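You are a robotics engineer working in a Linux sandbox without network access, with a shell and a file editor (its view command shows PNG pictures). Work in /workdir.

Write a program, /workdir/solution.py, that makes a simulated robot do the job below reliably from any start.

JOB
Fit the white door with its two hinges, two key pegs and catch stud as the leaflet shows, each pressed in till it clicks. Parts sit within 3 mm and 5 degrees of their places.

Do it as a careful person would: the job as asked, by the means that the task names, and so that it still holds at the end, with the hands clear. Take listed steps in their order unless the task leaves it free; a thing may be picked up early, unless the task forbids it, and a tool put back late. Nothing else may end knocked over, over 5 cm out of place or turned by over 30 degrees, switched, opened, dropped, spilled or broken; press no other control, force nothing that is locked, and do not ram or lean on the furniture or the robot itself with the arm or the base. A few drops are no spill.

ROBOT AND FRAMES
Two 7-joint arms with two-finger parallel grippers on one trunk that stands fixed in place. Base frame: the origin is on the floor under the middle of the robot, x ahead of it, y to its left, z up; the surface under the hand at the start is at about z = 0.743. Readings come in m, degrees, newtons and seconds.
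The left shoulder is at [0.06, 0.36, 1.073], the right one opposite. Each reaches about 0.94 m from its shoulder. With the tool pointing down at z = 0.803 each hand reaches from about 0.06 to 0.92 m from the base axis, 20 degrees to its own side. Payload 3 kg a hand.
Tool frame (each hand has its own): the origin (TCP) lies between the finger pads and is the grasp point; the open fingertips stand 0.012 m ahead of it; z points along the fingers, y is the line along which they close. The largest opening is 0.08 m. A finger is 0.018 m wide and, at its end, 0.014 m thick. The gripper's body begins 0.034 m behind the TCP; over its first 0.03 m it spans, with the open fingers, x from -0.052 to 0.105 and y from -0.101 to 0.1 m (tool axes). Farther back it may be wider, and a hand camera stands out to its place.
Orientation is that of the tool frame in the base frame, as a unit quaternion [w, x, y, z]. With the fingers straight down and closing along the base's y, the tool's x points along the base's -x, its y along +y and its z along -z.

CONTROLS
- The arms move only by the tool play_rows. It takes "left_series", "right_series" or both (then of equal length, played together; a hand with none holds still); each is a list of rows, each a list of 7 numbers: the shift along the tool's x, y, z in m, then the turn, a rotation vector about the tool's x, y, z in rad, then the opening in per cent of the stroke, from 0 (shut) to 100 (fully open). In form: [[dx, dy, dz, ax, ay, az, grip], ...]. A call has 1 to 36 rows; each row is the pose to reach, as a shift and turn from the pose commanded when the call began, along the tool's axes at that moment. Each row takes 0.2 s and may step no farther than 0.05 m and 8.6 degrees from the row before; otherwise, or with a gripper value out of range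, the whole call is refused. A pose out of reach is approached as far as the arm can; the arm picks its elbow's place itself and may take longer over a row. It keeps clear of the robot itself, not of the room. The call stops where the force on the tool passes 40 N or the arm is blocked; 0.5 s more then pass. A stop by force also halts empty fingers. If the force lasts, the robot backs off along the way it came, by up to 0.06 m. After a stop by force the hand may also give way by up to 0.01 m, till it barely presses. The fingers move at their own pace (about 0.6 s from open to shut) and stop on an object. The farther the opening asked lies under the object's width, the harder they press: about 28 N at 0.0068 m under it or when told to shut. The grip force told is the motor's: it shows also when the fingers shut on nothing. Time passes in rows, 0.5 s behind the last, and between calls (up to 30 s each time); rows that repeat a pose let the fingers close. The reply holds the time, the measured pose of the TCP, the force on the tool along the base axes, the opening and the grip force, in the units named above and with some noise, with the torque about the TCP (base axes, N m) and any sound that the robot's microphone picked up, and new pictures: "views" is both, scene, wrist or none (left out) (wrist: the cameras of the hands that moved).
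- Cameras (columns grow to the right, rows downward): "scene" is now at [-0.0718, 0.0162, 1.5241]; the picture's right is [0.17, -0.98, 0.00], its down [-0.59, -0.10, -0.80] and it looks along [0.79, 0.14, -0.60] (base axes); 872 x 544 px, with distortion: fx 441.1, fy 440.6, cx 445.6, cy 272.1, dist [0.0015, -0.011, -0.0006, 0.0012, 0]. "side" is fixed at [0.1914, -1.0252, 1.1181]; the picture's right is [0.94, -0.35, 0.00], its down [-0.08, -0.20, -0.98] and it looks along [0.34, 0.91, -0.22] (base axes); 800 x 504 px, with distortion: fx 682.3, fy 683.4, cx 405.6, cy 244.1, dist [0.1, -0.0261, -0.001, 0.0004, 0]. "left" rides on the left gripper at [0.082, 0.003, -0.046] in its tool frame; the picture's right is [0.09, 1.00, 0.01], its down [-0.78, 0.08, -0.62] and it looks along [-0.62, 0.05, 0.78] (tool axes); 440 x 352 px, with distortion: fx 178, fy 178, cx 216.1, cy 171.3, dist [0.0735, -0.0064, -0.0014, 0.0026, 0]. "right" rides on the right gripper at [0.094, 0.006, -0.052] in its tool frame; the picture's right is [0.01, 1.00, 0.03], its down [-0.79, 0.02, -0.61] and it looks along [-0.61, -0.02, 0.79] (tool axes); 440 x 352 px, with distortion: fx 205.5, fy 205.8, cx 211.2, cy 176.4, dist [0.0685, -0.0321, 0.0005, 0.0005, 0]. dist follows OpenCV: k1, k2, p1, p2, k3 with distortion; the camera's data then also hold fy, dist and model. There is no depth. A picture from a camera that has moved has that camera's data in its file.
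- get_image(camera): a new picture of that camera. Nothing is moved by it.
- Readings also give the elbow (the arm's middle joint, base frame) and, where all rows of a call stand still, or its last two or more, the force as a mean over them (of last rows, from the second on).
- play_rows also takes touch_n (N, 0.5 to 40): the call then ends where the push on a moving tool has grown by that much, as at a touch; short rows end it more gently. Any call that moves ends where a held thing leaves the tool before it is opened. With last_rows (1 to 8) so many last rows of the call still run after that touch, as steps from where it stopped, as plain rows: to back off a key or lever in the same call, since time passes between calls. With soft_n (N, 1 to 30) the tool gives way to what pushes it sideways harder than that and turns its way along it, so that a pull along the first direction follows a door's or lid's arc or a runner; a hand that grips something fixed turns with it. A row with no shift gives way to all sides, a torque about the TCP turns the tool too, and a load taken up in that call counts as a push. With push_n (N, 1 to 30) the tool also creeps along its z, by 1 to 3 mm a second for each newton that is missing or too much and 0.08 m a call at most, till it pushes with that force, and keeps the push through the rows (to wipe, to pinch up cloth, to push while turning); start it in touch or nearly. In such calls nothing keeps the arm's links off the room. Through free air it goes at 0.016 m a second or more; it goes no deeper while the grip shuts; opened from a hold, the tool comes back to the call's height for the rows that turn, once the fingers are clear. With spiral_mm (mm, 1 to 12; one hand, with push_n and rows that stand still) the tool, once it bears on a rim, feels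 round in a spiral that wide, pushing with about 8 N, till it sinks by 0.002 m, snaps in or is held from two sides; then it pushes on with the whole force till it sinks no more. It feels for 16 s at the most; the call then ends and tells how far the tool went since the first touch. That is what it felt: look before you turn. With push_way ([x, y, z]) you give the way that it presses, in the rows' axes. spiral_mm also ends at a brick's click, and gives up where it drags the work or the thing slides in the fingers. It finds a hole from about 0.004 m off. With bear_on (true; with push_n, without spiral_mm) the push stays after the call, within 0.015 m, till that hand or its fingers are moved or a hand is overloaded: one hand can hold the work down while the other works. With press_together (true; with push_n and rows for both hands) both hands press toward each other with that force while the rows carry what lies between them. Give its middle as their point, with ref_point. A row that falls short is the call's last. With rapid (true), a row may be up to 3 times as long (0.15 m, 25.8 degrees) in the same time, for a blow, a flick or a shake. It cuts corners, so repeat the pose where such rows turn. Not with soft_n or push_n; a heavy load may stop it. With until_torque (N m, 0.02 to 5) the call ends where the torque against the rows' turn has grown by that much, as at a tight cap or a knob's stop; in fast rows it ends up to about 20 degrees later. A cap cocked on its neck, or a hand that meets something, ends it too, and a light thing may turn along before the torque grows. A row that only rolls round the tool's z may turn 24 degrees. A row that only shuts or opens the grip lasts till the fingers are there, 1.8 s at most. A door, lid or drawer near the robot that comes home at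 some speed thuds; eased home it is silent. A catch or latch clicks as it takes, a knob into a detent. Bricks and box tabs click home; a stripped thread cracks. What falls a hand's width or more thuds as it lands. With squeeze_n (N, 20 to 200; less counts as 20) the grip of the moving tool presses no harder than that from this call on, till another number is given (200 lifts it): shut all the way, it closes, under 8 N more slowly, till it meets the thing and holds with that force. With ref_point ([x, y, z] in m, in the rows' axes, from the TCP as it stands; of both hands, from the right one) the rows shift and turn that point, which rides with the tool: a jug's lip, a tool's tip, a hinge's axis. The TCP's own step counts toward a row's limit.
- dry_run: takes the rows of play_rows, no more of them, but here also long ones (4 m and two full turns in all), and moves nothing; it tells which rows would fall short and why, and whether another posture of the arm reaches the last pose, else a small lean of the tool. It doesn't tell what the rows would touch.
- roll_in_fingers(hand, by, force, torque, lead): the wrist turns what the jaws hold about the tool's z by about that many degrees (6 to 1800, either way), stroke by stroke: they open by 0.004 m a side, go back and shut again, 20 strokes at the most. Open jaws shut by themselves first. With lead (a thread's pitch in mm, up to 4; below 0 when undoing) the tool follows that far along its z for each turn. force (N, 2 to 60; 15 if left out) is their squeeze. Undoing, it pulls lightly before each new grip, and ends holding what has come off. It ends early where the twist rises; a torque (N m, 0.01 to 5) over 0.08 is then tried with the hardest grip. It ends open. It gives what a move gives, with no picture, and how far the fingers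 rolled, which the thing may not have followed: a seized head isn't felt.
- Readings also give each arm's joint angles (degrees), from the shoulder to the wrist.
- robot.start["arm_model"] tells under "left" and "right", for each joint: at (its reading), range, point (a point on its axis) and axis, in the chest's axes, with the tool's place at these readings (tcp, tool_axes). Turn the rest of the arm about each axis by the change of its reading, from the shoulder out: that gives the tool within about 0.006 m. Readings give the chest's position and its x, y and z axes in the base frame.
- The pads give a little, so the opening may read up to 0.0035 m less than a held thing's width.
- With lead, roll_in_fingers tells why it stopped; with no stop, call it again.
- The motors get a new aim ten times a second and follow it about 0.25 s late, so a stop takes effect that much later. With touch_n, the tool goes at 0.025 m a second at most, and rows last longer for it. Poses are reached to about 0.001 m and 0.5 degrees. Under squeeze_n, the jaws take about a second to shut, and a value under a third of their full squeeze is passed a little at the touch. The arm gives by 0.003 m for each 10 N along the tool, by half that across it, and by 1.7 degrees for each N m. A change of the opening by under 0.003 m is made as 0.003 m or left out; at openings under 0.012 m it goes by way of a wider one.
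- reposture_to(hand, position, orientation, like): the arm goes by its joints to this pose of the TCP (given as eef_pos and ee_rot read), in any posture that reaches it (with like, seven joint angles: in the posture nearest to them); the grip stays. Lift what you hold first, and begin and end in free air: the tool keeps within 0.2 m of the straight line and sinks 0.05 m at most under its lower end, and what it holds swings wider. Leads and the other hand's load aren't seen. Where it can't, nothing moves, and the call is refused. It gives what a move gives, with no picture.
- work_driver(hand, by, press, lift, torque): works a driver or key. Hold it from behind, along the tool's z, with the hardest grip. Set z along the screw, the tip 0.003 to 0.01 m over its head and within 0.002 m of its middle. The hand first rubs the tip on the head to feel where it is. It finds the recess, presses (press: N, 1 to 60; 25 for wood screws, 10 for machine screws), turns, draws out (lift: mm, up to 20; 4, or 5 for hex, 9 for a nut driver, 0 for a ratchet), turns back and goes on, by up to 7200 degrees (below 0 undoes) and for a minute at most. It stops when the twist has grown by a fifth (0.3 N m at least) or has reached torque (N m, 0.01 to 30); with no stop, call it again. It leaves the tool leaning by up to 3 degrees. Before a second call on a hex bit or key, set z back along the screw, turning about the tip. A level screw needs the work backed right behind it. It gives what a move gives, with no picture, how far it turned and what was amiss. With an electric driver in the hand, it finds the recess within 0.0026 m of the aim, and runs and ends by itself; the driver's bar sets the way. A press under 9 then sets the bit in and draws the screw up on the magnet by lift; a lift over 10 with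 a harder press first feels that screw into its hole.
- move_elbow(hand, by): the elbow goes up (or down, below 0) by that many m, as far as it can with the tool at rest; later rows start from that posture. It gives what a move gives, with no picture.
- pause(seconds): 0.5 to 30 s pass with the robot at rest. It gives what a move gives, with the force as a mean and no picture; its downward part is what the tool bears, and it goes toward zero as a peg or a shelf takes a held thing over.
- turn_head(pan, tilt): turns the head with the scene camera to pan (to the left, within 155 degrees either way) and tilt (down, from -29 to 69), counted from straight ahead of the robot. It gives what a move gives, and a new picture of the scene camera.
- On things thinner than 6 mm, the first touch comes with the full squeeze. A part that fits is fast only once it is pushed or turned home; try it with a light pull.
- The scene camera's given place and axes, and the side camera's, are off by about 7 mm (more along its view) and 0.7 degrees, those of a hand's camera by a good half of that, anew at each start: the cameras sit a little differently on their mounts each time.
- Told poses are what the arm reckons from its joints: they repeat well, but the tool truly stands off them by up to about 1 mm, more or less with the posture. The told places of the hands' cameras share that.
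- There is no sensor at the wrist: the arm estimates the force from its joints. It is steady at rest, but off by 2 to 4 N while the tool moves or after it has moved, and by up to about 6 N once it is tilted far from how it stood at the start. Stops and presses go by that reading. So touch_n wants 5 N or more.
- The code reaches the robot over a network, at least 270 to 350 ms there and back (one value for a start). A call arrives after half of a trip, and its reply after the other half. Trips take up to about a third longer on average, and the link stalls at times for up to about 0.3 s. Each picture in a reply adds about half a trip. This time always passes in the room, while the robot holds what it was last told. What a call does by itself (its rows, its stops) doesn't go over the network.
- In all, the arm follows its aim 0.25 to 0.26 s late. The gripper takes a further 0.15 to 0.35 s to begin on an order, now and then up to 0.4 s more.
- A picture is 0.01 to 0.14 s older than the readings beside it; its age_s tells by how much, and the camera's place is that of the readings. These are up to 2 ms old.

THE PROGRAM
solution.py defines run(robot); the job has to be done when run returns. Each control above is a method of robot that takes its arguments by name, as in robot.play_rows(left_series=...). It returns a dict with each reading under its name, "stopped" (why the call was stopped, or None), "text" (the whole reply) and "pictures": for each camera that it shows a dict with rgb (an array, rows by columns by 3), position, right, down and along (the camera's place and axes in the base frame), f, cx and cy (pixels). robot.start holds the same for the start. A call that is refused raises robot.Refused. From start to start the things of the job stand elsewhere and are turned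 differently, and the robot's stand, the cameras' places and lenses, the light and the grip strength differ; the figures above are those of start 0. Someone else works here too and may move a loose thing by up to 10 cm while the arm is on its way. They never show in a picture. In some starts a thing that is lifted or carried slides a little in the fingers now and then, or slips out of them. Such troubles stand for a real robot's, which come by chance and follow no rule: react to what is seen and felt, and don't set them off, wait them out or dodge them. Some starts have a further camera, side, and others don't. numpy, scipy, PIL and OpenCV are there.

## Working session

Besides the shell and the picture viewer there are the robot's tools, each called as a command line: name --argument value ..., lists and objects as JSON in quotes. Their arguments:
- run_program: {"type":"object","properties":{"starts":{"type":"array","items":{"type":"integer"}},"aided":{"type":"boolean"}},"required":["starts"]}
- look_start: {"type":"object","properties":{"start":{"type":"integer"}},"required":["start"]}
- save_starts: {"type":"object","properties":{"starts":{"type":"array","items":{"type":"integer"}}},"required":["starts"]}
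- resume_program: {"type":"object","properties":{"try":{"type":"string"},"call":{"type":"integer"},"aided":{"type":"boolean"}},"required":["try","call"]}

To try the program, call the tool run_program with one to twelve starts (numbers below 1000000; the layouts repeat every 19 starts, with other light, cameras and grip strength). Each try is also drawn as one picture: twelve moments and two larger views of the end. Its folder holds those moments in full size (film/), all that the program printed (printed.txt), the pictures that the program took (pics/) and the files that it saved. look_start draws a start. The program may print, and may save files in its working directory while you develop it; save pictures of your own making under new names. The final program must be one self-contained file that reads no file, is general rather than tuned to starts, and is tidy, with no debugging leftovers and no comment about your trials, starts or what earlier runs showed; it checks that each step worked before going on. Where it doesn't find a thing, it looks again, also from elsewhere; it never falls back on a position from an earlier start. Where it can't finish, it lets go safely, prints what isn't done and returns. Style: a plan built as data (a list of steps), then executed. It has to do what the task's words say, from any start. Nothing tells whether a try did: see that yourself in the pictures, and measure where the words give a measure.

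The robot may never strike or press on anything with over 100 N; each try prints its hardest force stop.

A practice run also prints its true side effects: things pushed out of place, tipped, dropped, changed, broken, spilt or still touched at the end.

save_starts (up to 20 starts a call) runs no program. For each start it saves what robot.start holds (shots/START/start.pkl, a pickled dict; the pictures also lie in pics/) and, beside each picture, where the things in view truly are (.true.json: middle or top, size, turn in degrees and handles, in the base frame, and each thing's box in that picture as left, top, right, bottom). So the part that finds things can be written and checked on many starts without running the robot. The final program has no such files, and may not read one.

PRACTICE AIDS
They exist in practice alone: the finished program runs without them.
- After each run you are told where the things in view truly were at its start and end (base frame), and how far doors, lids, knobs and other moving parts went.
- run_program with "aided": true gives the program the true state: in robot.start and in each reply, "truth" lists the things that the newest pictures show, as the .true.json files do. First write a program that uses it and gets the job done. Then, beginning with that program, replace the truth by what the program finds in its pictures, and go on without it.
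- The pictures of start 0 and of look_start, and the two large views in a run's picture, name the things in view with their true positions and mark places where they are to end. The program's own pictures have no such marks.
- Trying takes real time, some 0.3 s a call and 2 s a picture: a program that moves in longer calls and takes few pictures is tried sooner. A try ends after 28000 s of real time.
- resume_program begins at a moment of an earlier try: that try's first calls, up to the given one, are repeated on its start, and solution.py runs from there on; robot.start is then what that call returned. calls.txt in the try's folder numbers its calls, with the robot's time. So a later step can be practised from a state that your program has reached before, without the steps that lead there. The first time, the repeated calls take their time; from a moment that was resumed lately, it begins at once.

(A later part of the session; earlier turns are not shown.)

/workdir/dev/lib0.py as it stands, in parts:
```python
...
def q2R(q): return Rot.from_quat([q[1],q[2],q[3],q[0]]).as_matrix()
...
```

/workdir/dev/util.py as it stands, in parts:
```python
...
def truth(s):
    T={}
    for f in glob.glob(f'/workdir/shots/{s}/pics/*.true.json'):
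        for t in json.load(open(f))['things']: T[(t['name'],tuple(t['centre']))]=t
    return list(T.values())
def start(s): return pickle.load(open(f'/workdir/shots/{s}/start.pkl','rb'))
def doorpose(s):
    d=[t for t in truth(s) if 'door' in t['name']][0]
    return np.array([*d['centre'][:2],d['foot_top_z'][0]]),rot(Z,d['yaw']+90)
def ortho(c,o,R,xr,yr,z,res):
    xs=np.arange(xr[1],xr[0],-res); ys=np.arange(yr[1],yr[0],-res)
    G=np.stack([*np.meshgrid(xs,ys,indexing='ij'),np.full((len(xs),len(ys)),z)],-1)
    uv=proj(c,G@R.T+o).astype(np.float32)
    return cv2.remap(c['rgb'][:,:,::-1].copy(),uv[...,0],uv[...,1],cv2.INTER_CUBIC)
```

```bash
cd /workdir/dev; python3 - <<'E'
from util import *
for s in [0,19,1,20,1901,2,21,9,28,14,33]:
    d=start(s)
    print(s,list(d['pictures']),d['left_eef_pos'],d['right_eef_pos'],[(t['name'][-4:],t['centre'],t['yaw'],t['tilt']) for t in sorted(truth(s),key=lambda t:(t['name'],t['centre']))])
for s in range(38):
    d=start(s); out=[]
    for h in('left','right'):
        c=d['pictures'][h]; R=q2R(d[h+'_ee_rot'])
        out+=[np.round(R.T@(c['position']-d[h+'_eef_pos']),3),np.round(R.T@c['along'],2)]
    print(s,len(d['pictures']),*out)
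E
```

```text
0 ['scene', 'right', 'left', 'side'] [0.4457, 0.2579, 1.0704] [0.5674, -0.1042, 1.041] [('stud', [0.71, -0.262, 0.751], 93.0, 90), ('inge', [0.561, 0.511, 0.753], 144.0, 103), ('inge', [0.752, 0.445, 0.753], 130.0, 103), ('door', [0.729, 0.145, 0.752], -80.0, 0), (' peg', [0.656, -0.123, 0.752], 103.0, 87), (' peg', [0.674, -0.165, 0.752], 175.0, 87)]
19 ['scene', 'right', 'left', 'side'] [0.4814, 0.273, 1.0184] [0.5491, -0.1125, 0.9977] [('stud', [0.71, -0.262, 0.751], 93.0, 90), ('inge', [0.561, 0.511, 0.753], 144.0, 103), ('inge', [0.752, 0.445, 0.753], 130.0, 103), ('door', [0.729, 0.145, 0.752], -80.0, 0), (' peg', [0.656, -0.123, 0.752], 103.0, 87), (' peg', [0.674, -0.165, 0.752], 175.0, 87)]
1 ['scene', 'right', 'left', 'side'] [0.5421, 0.1091, 0.9845] [0.4383, -0.2831, 1.0432] [('stud', [0.647, -0.421, 0.746], -137.0, 90), ('inge', [0.623, 0.261, 0.747], -42.0, 103), ('inge', [0.788, 0.218, 0.747], 70.0, 103), ('door', [0.711, -0.082, 0.747], -100.0, 0), (' peg', [0.538, -0.406, 0.747], 161.0, 87), (' peg', [0.713, -0.414, 0.747], -94.0, 87)]
20 ['scene', 'right', 'left', 'side'] [0.4088, 0.0422, 1.0793] [0.4227, -0.3591, 1.0731] [('stud', [0.647, -0.421, 0.746], -137.0, 90), ('inge', [0.623, 0.261, 0.747], -42.0, 103), ('inge', [0.788, 0.218, 0.747], 70.0, 103), (' peg', [0.538, -0.406, 0.747], 161.0, 87), (' peg', [0.713, -0.414, 0.747], -94.0, 87)]
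1901 ['scene', 'right', 'left', 'side'] [0.6721, 0.1435, 1.0261] [0.5519, -0.4107, 1.017] [('stud', [0.647, -0.421, 0.746], -137.0, 90), ('inge', [0.623, 0.261, 0.747], -42.0, 103), ('inge', [0.788, 0.218, 0.747], 70.0, 103), ('door', [0.711, -0.082, 0.747], -100.0, 0), (' peg', [0.538, -0.406, 0.747], 161.0, 87), (' peg', [0.713, -0.414, 0.747], -94.0, 87)]
2 ['scene', 'right', 'left', 'side'] [0.5237, 0.2644, 1.078] [0.5942, -0.1327, 1.0144] [('stud', [0.808, -0.251, 0.751], -157.0, 90), ('inge', [0.622, 0.443, 0.753], -136.0, 103), ('inge', [0.82, 0.472, 0.753], 0.0, 103), ('door', [0.701, 0.143, 0.752], -80.0, 0), (' peg', [0.797, -0.085, 0.752], -89.0, 87), (' peg', [0.845, -0.075, 0.752], -134.0, 87)]
21 ['scene', 'right', 'left', 'side'] [0.5624, 0.3561, 1.0512] [0.4043, -0.6004, 0.9817] [('stud', [0.808, -0.251, 0.751], -157.0, 90), ('ment', [0.822, -0.603, 0.822], -80.0, 0), ('inge', [0.622, 0.443, 0.753], -136.0, 103), ('inge', [0.82, 0.472, 0.753], 0.0, 103), ('door', [0.701, 0.143, 0.752], -80.0, 0), (' peg', [0.797, -0.085, 0.752], -89.0, 87), (' peg', [0.845, -0.075, 0.752], -134.0, 87)]
9 ['scene', 'right', 'left', 'side'] [0.6146, 0.1225, 1.0824] [0.496, -0.4067, 1.027] [('stud', [0.684, -0.385, 0.753], -103.0, 90), ('inge', [0.779, 0.127, 0.754], 43.0, 103), ('inge', [0.895, 0.087, 0.754], -16.0, 103), ('door', [0.728, -0.14, 0.754], -105.0, 0), (' peg', [0.753, -0.486, 0.754], -126.0, 87), (' peg', [0.755, -0.442, 0.754], -16.0, 87)]
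28 ['scene', 'right', 'left', 'side'] [0.6215, 0.0374, 1.0122] [0.5193, -0.3416, 1.0412] [('stud', [0.684, -0.385, 0.753], -103.0, 90), ('inge', [0.779, 0.127, 0.754], 43.0, 103), ('inge', [0.895, 0.087, 0.754], -16.0, 103), ('door', [0.728, -0.14, 0.754], -105.0, 0), (' peg', [0.753, -0.486, 0.754], -126.0, 87), (' peg', [0.755, -0.442, 0.754], -16.0, 87)]
14 ['scene', 'right', 'left', 'side'] [0.5571, 0.2569, 1.0454] [0.4797, -0.2256, 1.0527] [('stud', [0.856, -0.348, 0.742], -160.0, 90), ('inge', [0.735, 0.403, 0.743], -89.0, 103), ('inge', [0.803, 0.437, 0.743], -153.0, 103), ('door', [0.787, 0.058, 0.743], -88.0, 0), (' peg', [0.836, -0.187, 0.743], -125.0, 87), (' peg', [0.912, -0.188, 0.743], -65.0, 87)]
33 ['scene', 'right', 'left', 'side'] [0.5691, 0.3202, 0.9784] [0.5561, -0.2365, 0.9871] [('stud', [0.856, -0.348, 0.742], -160.0, 90), ('inge', [0.735, 0.403, 0.743], -89.0, 103), ('inge', [0.803, 0.437, 0.743], -153.0, 103), ('door', [0.787, 0.058, 0.743], -88.0, 0), (' peg', [0.836, -0.187, 0.743], -125.0, 87), (' peg', [0.912, -0.188, 0.743], -65.0, 87)]
0 4 [ 0.082  0.004 -0.046] [-0.62  0.05  0.78] [ 0.094  0.005 -0.052] [-0.61 -0.02  0.79]
1 4 [ 0.09   0.004 -0.046] [-0.57  0.01  0.82] [ 0.088 -0.005 -0.049] [-0.62  0.02  0.78]
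2 4 [ 0.089 -0.002 -0.049] [-0.5  -0.04  0.87] [ 0.089 -0.    -0.046] [-0.63 -0.02  0.78]
3 4 [ 0.087  0.003 -0.051] [-0.6   0.02  0.8 ] [ 0.091 -0.004 -0.047] [-0.51 -0.07  0.86]
4 4 [ 0.09  -0.003 -0.047] [-0.6  -0.03  0.8 ] [ 0.085  0.002 -0.05 ] [-0.52 -0.04  0.85]
5 4 [ 0.094 -0.003 -0.051] [-0.59  0.06  0.81] [ 0.09  -0.006 -0.048] [-0.5  -0.03  0.87]
6 4 [ 0.087  0.003 -0.049] [-0.6  -0.03  0.8 ] [ 0.087  0.001 -0.046] [-0.63 -0.04  0.78]
7 4 [ 0.09  -0.002 -0.047] [-0.49 -0.02  0.87] [ 0.091  0.001 -0.049] [-0.62  0.    0.78]
8 4 [ 0.092 -0.005 -0.051] [-0.58 -0.07  0.81] [ 0.089  0.003 -0.046] [-0.59  0.05  0.81]
9 4 [ 0.091  0.004 -0.049] [-0.52  0.05  0.85] [ 0.087 -0.004 -0.048] [-0.54  0.05  0.84]
10 4 [ 0.092  0.006 -0.049] [-0.53  0.06  0.85] [ 0.084  0.003 -0.046] [-0.51 -0.05  0.86]
11 4 [ 0.092  0.004 -0.046] [-0.54  0.03  0.84] [ 0.088 -0.004 -0.047] [-0.56 -0.05  0.83]
12 4 [ 0.093  0.006 -0.048] [-0.62 -0.05  0.78] [ 0.087 -0.001 -0.048] [-0.59 -0.01  0.8 ]
13 4 [ 0.09   0.003 -0.052] [-0.54 -0.    0.84] [ 0.086  0.003 -0.05 ] [-0.59 -0.04  0.81]
14 4 [ 0.084  0.    -0.048] [-0.6  -0.06  0.8 ] [ 0.088 -0.005 -0.047] [-0.62  0.07  0.79]
15 4 [ 0.09  -0.004 -0.051] [-0.61  0.01  0.79] [ 0.088 -0.001 -0.051] [-0.49 -0.06  0.87]
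16 4 [ 0.096 -0.004 -0.052] [-0.53 -0.06  0.85] [ 0.093  0.002 -0.052] [-0.5  -0.03  0.86]
17 4 [ 0.087 -0.003 -0.047] [-0.62  0.04  0.78] [ 0.089 -0.006 -0.052] [-0.59 -0.03  0.81]
18 4 [ 0.09   0.006 -0.049] [-0.59  0.01  0.8 ] [ 0.088  0.005 -0.048] [-0.58 -0.05  0.81]
19 4 [ 0.094  0.006 -0.052] [-0.62  0.01  0.79] [ 0.09  -0.003 -0.046] [-0.59 -0.05  0.81]
20 4 [ 0.086 -0.001 -0.052] [-0.55  0.05  0.83] [ 0.093  0.002 -0.051] [-0.6   0.04  0.8 ]
21 4 [ 0.092  0.    -0.049] [-0.58 -0.04  0.81] [ 0.089 -0.006 -0.05 ] [-0.51  0.06  0.86]
22 4 [ 0.087  0.005 -0.052] [-0.56 -0.06  0.82] [ 0.087 -0.003 -0.051] [-0.51 -0.04  0.86]
23 4 [ 0.088 -0.004 -0.047] [-0.52  0.06  0.85] [ 0.086  0.005 -0.048] [-0.58  0.04  0.81]
24 4 [ 0.09   0.007 -0.05 ] [-0.52  0.05  0.85] [ 0.095 -0.005 -0.051] [-0.52 -0.02  0.85]
25 4 [ 0.095 -0.002 -0.052] [-0.51  0.04  0.86] [ 0.087 -0.001 -0.049] [-0.59  0.07  0.8 ]
26 4 [ 0.087  0.005 -0.047] [-0.61  0.06  0.79] [ 0.087 -0.005 -0.049] [-0.62  0.04  0.78]
27 4 [ 0.094 -0.003 -0.052] [-0.53 -0.04  0.85] [ 0.085 -0.003 -0.048] [-0.49  0.01  0.87]
28 4 [ 0.097  0.002 -0.052] [-0.5  -0.03  0.87] [ 0.087 -0.002 -0.048] [-0.59 -0.02  0.81]
29 4 [ 0.087 -0.002 -0.049] [-0.58 -0.07  0.81] [ 0.094 -0.007 -0.05 ] [-0.5  -0.07  0.86]
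30 4 [ 0.09   0.001 -0.046] [-0.61 -0.04  0.79] [ 0.092 -0.004 -0.049] [-0.51 -0.02  0.86]
31 4 [ 0.091 -0.002 -0.052] [-0.57  0.04  0.82] [ 0.089 -0.006 -0.047] [-0.61 -0.05  0.79]
32 4 [ 0.09   0.001 -0.046] [-0.57 -0.04  0.82] [ 0.087  0.    -0.048] [-0.61 -0.06  0.79]
33 4 [ 0.085  0.003 -0.046] [-0.59  0.06  0.8 ] [ 0.092  0.002 -0.047] [-0.52 -0.06  0.85]
34 4 [ 0.092 -0.004 -0.05 ] [-0.54  0.03  0.84] [ 0.092 -0.004 -0.048] [-0.62 -0.07  0.78]
35 4 [ 0.093 -0.005 -0.052] [-0.54 -0.02  0.84] [ 0.092 -0.003 -0.048] [-0.57  0.03  0.82]
36 4 [ 0.088 -0.001 -0.048] [-0.62  0.05  0.78] [ 0.084  0.005 -0.047] [-0.53 -0.05  0.85]
37 4 [ 0.087  0.004 -0.048] [-0.57 -0.04  0.82] [ 0.085  0.001 -0.047] [-0.56 -0.01  0.83]
```

```bash
cd /workdir/dev; pip list 2>/dev/null | head -40; python3 - <<'E'
from util import *
ims=[]
for s in (0,1,3,9,15,17):
    o,R=doorpose(s); c=start(s)['pictures']['scene']
    i=ortho(c,o,R,(-0.6,1.0),(-0.2,0.9),-0.743,0.004)
    i=cv2.convertScaleAbs(i,alpha=2)
    for y in(0.5,0.6): cv2.line(i,(int((0.9-y)/0.004),0),(int((0.9-y)/0.004),480),(0,0,255))
    for x in(0.5,0.6): cv2.line(i,(0,int((1.0-x)/0.004)),(480,int((1.0-x)/0.004)),(0,0,255))
    ims.append(i)
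cv2.imwrite('../pics/a.png',np.hstack(ims))
for s in range(19):
    o,R=doorpose(s)
    print(s,np.round(R.T@(np.array([0.06,0.36,1.073])-o),3),np.round(R.T@(np.array([0.06,-0.36,1.073])-o),3),round(np.degrees(np.arctan2(R[1,0],R[0,0]))),[np.round(R.T@(np.array(start(k)['left_eef_pos'])-o),2) for k in(s,s+19)])
# side view of hand
ims=[]
for s in (15,18,21):
    d=start(s); c=d['pictures']['side']; p=np.array(d['right_eef_pos'])
    Rr=np.array([[0,0,1],[-1,0,0],[0,-1,0.]]).T
    i=ortho(c,p,Rr,(-0.05,0.3),(-0.12,0.15),0,0.0006)
    for k in np.arange(-0.05,0.3,0.05): cv2.line(i,(0,int((0.3-k)/0.0006)),(900,int((0.3-k)/0.0006)),(0,0,255))
    for k in np.arange(-0.1,0.15,0.05): cv2.line(i,(int((0.15-k)/0.0006),0),(int((0.15-k)/0.0006),900),(0,0,255))
    ims.append(i); print(c['position'],p)
cv2.imwrite('../pics/b.png',np.hstack(ims))
E
```

```text
0 [-0.622  0.328  0.33 ] [-0.747 -0.381  0.33 ] 10 [array([-0.26,  0.16,  0.33]), array([-0.22,  0.17,  0.28])]
1 [-0.718  0.322  0.335] [-0.593 -0.387  0.335] -10 [array([-0.2 ,  0.16,  0.25]), array([-0.32,  0.07,  0.34])]
2 [-0.594  0.325  0.33 ] [-0.719 -0.384  0.33 ] 10 [array([-0.15,  0.15,  0.34]), array([-0.1 ,  0.23,  0.31])]
3 [-0.702  0.228  0.337] [-0.601 -0.485  0.337] -8 [array([-0.18,  0.19,  0.29]), array([-0.25,  0.11,  0.34])]
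4 [-0.612  0.291  0.334] [-0.737 -0.418  0.334] 10 [array([-0.22,  0.16,  0.27]), array([-0.15,  0.23,  0.33])]
5 [-0.677  0.27   0.324] [-0.664 -0.45   0.324] -1 [array([-0.18,  0.13,  0.27]), array([-0.13,  0.26,  0.25])]
6 [-0.732  0.198  0.324] [-0.607 -0.511  0.324] -10 [array([-0.27,  0.13,  0.31]), array([-0.15,  0.14,  0.34])]
7 [-0.715  0.328  0.338] [-0.677 -0.391  0.338] -3 [array([-0.23,  0.19,  0.33]), array([-0.13,  0.2 ,  0.32])]
8 [-0.727  0.285  0.326] [-0.651 -0.431  0.326] -6 [array([-0.14,  0.19,  0.31]), array([-0.13,  0.16,  0.34])]
9 [-0.775  0.31   0.328] [-0.588 -0.385  0.328] -15 [array([-0.18,  0.22,  0.34]), array([-0.15,  0.14,  0.27])]
10 [-0.64   0.256  0.331] [-0.715 -0.46   0.331] 6 [array([-0.13,  0.16,  0.31]), array([-0.24,  0.2 ,  0.32])]
11 [-0.717  0.251  0.336] [-0.629 -0.464  0.336] -7 [array([-0.19,  0.21,  0.25]), array([-0.27,  0.14,  0.3 ])]
12 [-0.608  0.288  0.324] [-0.696 -0.426  0.324] 7 [array([-0.19,  0.2 ,  0.29]), array([-0.12,  0.23,  0.29])]
13 [-0.714  0.284  0.331] [-0.638 -0.432  0.331] -6 [array([-0.22,  0.14,  0.34]), array([-0.15,  0.13,  0.28])]
14 [-0.716  0.327  0.339] [-0.741 -0.392  0.339] 2 [array([-0.22,  0.21,  0.31]), array([-0.21,  0.27,  0.24])]
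15 [-0.743  0.273  0.332] [-0.569 -0.425  0.332] -14 [array([-0.19,  0.26,  0.28]), array([-0.16,  0.23,  0.32])]
16 [-0.656  0.249  0.336] [-0.743 -0.466  0.336] 7 [array([-0.22,  0.21,  0.25]), array([-0.21,  0.14,  0.3 ])]
17 [-0.606  0.228  0.34 ] [-0.706 -0.485  0.34 ] 8 [array([-0.09,  0.2 ,  0.3 ]), array([-0.21,  0.21,  0.29])]
18 [-0.613  0.238  0.337] [-0.713 -0.475  0.337] 8 [array([-0.12,  0.12,  0.25]), array([-0.1 ,  0.16,  0.34])]
[ 0.3997 -1.1729  1.1924] [ 0.3233 -0.6869  0.9802]
[ 0.5816 -1.0132  1.2664] [ 0.4151 -0.5844  0.9976]
[ 0.467  -1.0172  1.2864] [ 0.4043 -0.6004  0.9817]
```

View /workdir/pics/a.png

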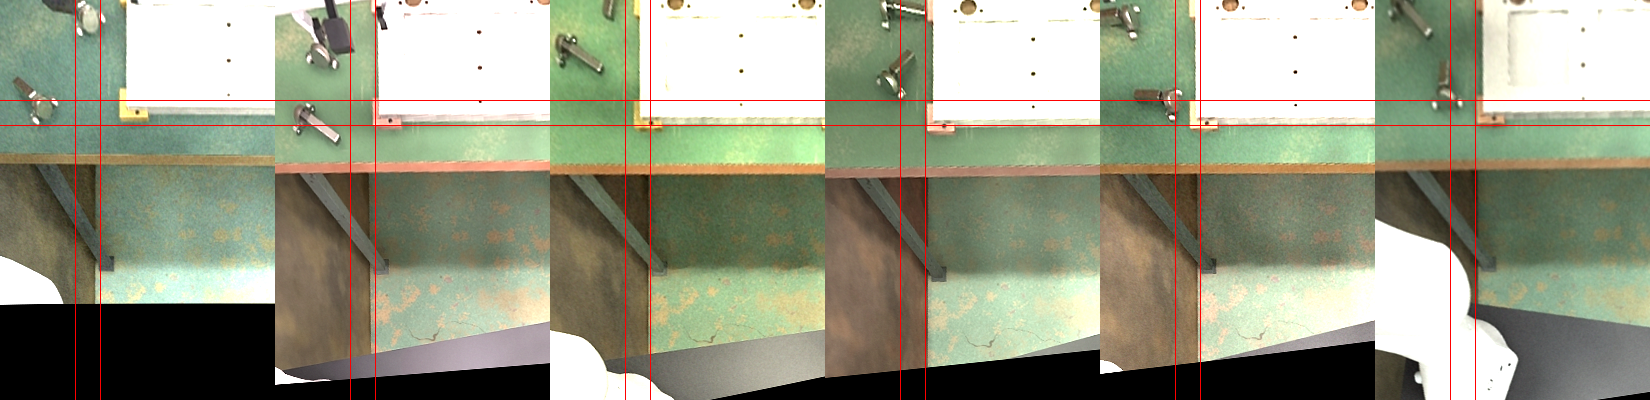

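View /workdir/pics/b.png

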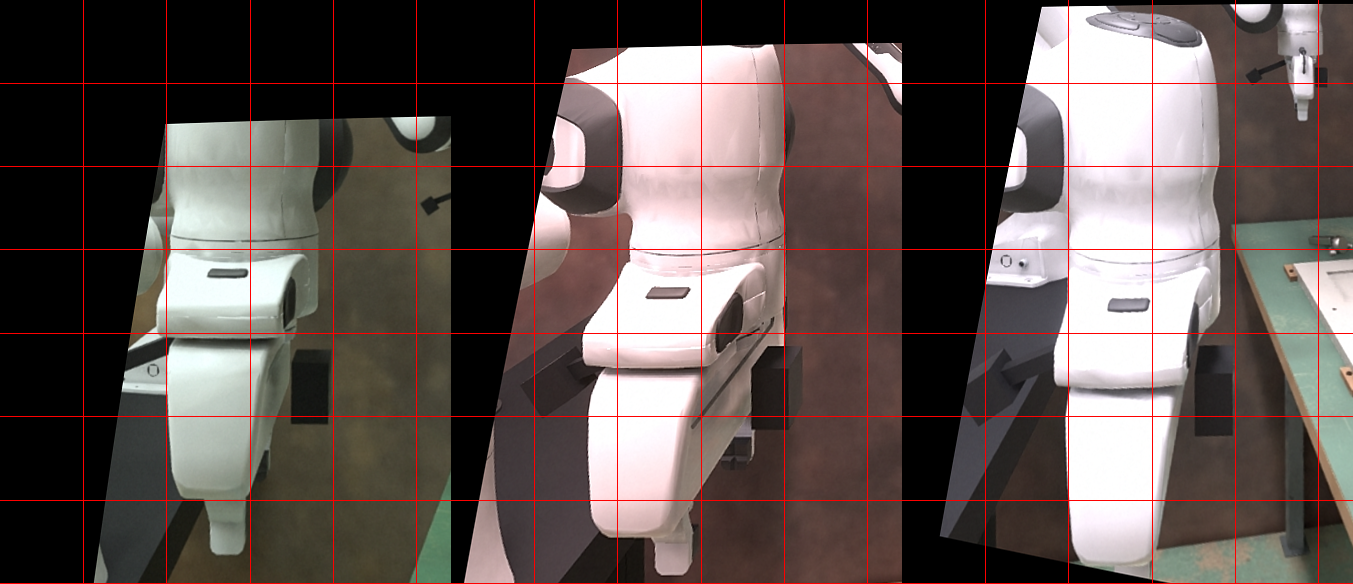

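```bash
mkdir -p /workdir/src; cd /workdir/src; cat > a_base.py <<'E'
"""Fits a key cupboard door with its catch stud, two key pegs and two cup hinges.

All work is reckoned in the bench frame, which is measured anew from the door's holes:
its origin is on the table under the door's middle, x points to the hinge side, z up.
A part's own frame has z along its axis, from the end that goes into the door.
"""
import itertools
from dataclasses import dataclass, field

import cv2
import numpy as np
from scipy import ndimage
from scipy.optimize import least_squares
from scipy.spatial.transform import Rotation

MM = 0.001
X, Y, Z = np.eye(3)


class Trouble(Exception):
    """A step did not go as planned."""


# ---------------------------------------------------------------- geometry

def shift(x=0.0, y=0.0, z=0.0):
    pose = np.eye(4)
    pose[:3, 3] = x, y, z
    return pose


def turn(axis, degrees):
    pose = np.eye(4)
    pose[:3, :3] = cv2.Rodrigues(np.asarray(axis, float) * np.radians(degrees))[0]
    return pose


def nudge(six):
    """The pose made of a shift in mm and a rotation vector in degrees."""
    pose = turn(six[3:], 1.0)
    pose[:3, 3] = np.asarray(six[:3]) * MM
    return pose


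def inverse(pose):
    return np.linalg.inv(pose)


def apply(pose, points):
    """Points (n, 3) carried by one pose, or by each pose of a stack."""
    points = np.asarray(points, float)
    if pose.ndim == 2:
        return points @ pose[:3, :3].T + pose[:3, 3]
    return points @ pose[:, :3, :3].transpose(0, 2, 1) + pose[:, None, :3, 3]


def rotvec(pose):
    return Rotation.from_matrix(pose[..., :3, :3]).as_rotvec()


def length(vectors):
    return np.linalg.norm(vectors, axis=-1)


def heading(vector):
    return np.degrees(np.arctan2(vector[1], vector[0]))


def angle_between(a, b):
    return np.degrees(np.arccos(np.clip(np.dot(a, b) / (length(a) * length(b)), -1, 1)))


def gap(a, b):
    """Distance in m and angle in degrees between two poses."""
    return length(a[:3, 3] - b[:3, 3]), np.degrees(length(rotvec(inverse(a) @ b)))


def blend(a, b, share):
    step = inverse(a) @ b
    return a @ shift(*step[:3, 3] * share) @ turn(np.degrees(rotvec(step)), share)


@dataclass
class Box:
    pose: np.ndarray
    half: np.ndarray

    @staticmethod
    def spanning(xs, ys, zs):
        """The box between the given bounds in mm."""
        bounds = np.array([xs, ys, zs], float) * MM
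        return Box(shift(*bounds.mean(1)), np.ptp(bounds, axis=1) / 2)

    def moved(self, pose):
        return Box(pose @ self.pose, self.half)

    def grown(self, by):
        return Box(self.pose, self.half + by)

    def corners(self):
        return apply(self.pose, np.array(list(itertools.product((-1, 1), repeat=3))) * self.half)

    def skin(self, spacing):
        """Points that cover the box's surface."""
        ticks = [np.linspace(-1, 1, int(np.ceil(2 * h / spacing)) + 1) for h in self.half]
        grid = np.array(list(itertools.product(*ticks)))
        return apply(self.pose, grid[np.abs(grid).max(1) == 1] * self.half)

    def distance(self, points):
        out = np.abs((points - self.pose[:3, 3]) @ self.pose[:3, :3]) - self.half
        deepest = np.maximum(np.maximum(out[..., 0], out[..., 1]), out[..., 2])
        out = np.maximum(out, 0)
        return np.sqrt(np.einsum('...i,...i', out, out)) + np.minimum(deepest, 0)

    def hides(self, eye, points):
        """Which of the points lie in or behind the box as seen from the eye."""
        start = (eye - self.pose[:3, 3]) @ self.pose[:3, :3]
        way = (points - eye) @ self.pose[:3, :3] + 1e-12
        a, b = (-self.half - start) / way, (self.half - start) / way
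        enters, leaves = np.minimum(a, b).max(-1), np.maximum(a, b).min(-1)
        return (enters < leaves) & (enters < 1) & (leaves > 0)


def clearance(points, boxes, radii=0.0, cap=0.05):
    """For each set of spheres (sets, n, 3), its least distance from the boxes, up to the cap."""
    least = np.full(len(points), cap)
    middle = points.mean(1)
    reach = (length(points - middle[:, None]) + radii).max(1)
    for box in boxes:
        near = np.flatnonzero(box.distance(middle) - reach < least)
        if len(near):
            least[near] = np.minimum(least[near], (box.distance(points[near]) - radii).min(1))
    return least

E
cd /workdir/dev; python3 - <<'E'
from util import *
import glob
R='/workdir/runs/003_start1/'
o,Rd=doorpose(1)
L=lambda n:list(pickle.load(open(glob.glob(R+n+'*.pkl')[0],'rb'))['pictures'].values())[0]
a=ortho(L('r05'),o,Rd,(-0.16,0.16),(-0.24,0.24),0.018,0.0005)
b=ortho(L('r10'),o,Rd,(-0.16,0.16),(-0.36,-0.14),0.016,0.0005)
c=ortho(L('r06'),o,Rd,(-0.16,0.16),(-0.24,-0.04),0.018,0.0005)
cv2.imwrite('../pics/a.png',np.hstack([a,b,c]))
print(pickle.load(open('/workdir/runs/004_start1/r03_s.pkl','rb')).keys())
E
```

```text
dict_keys(['stopped', 'text', 'taken', 'truth', 'pictures'])
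```

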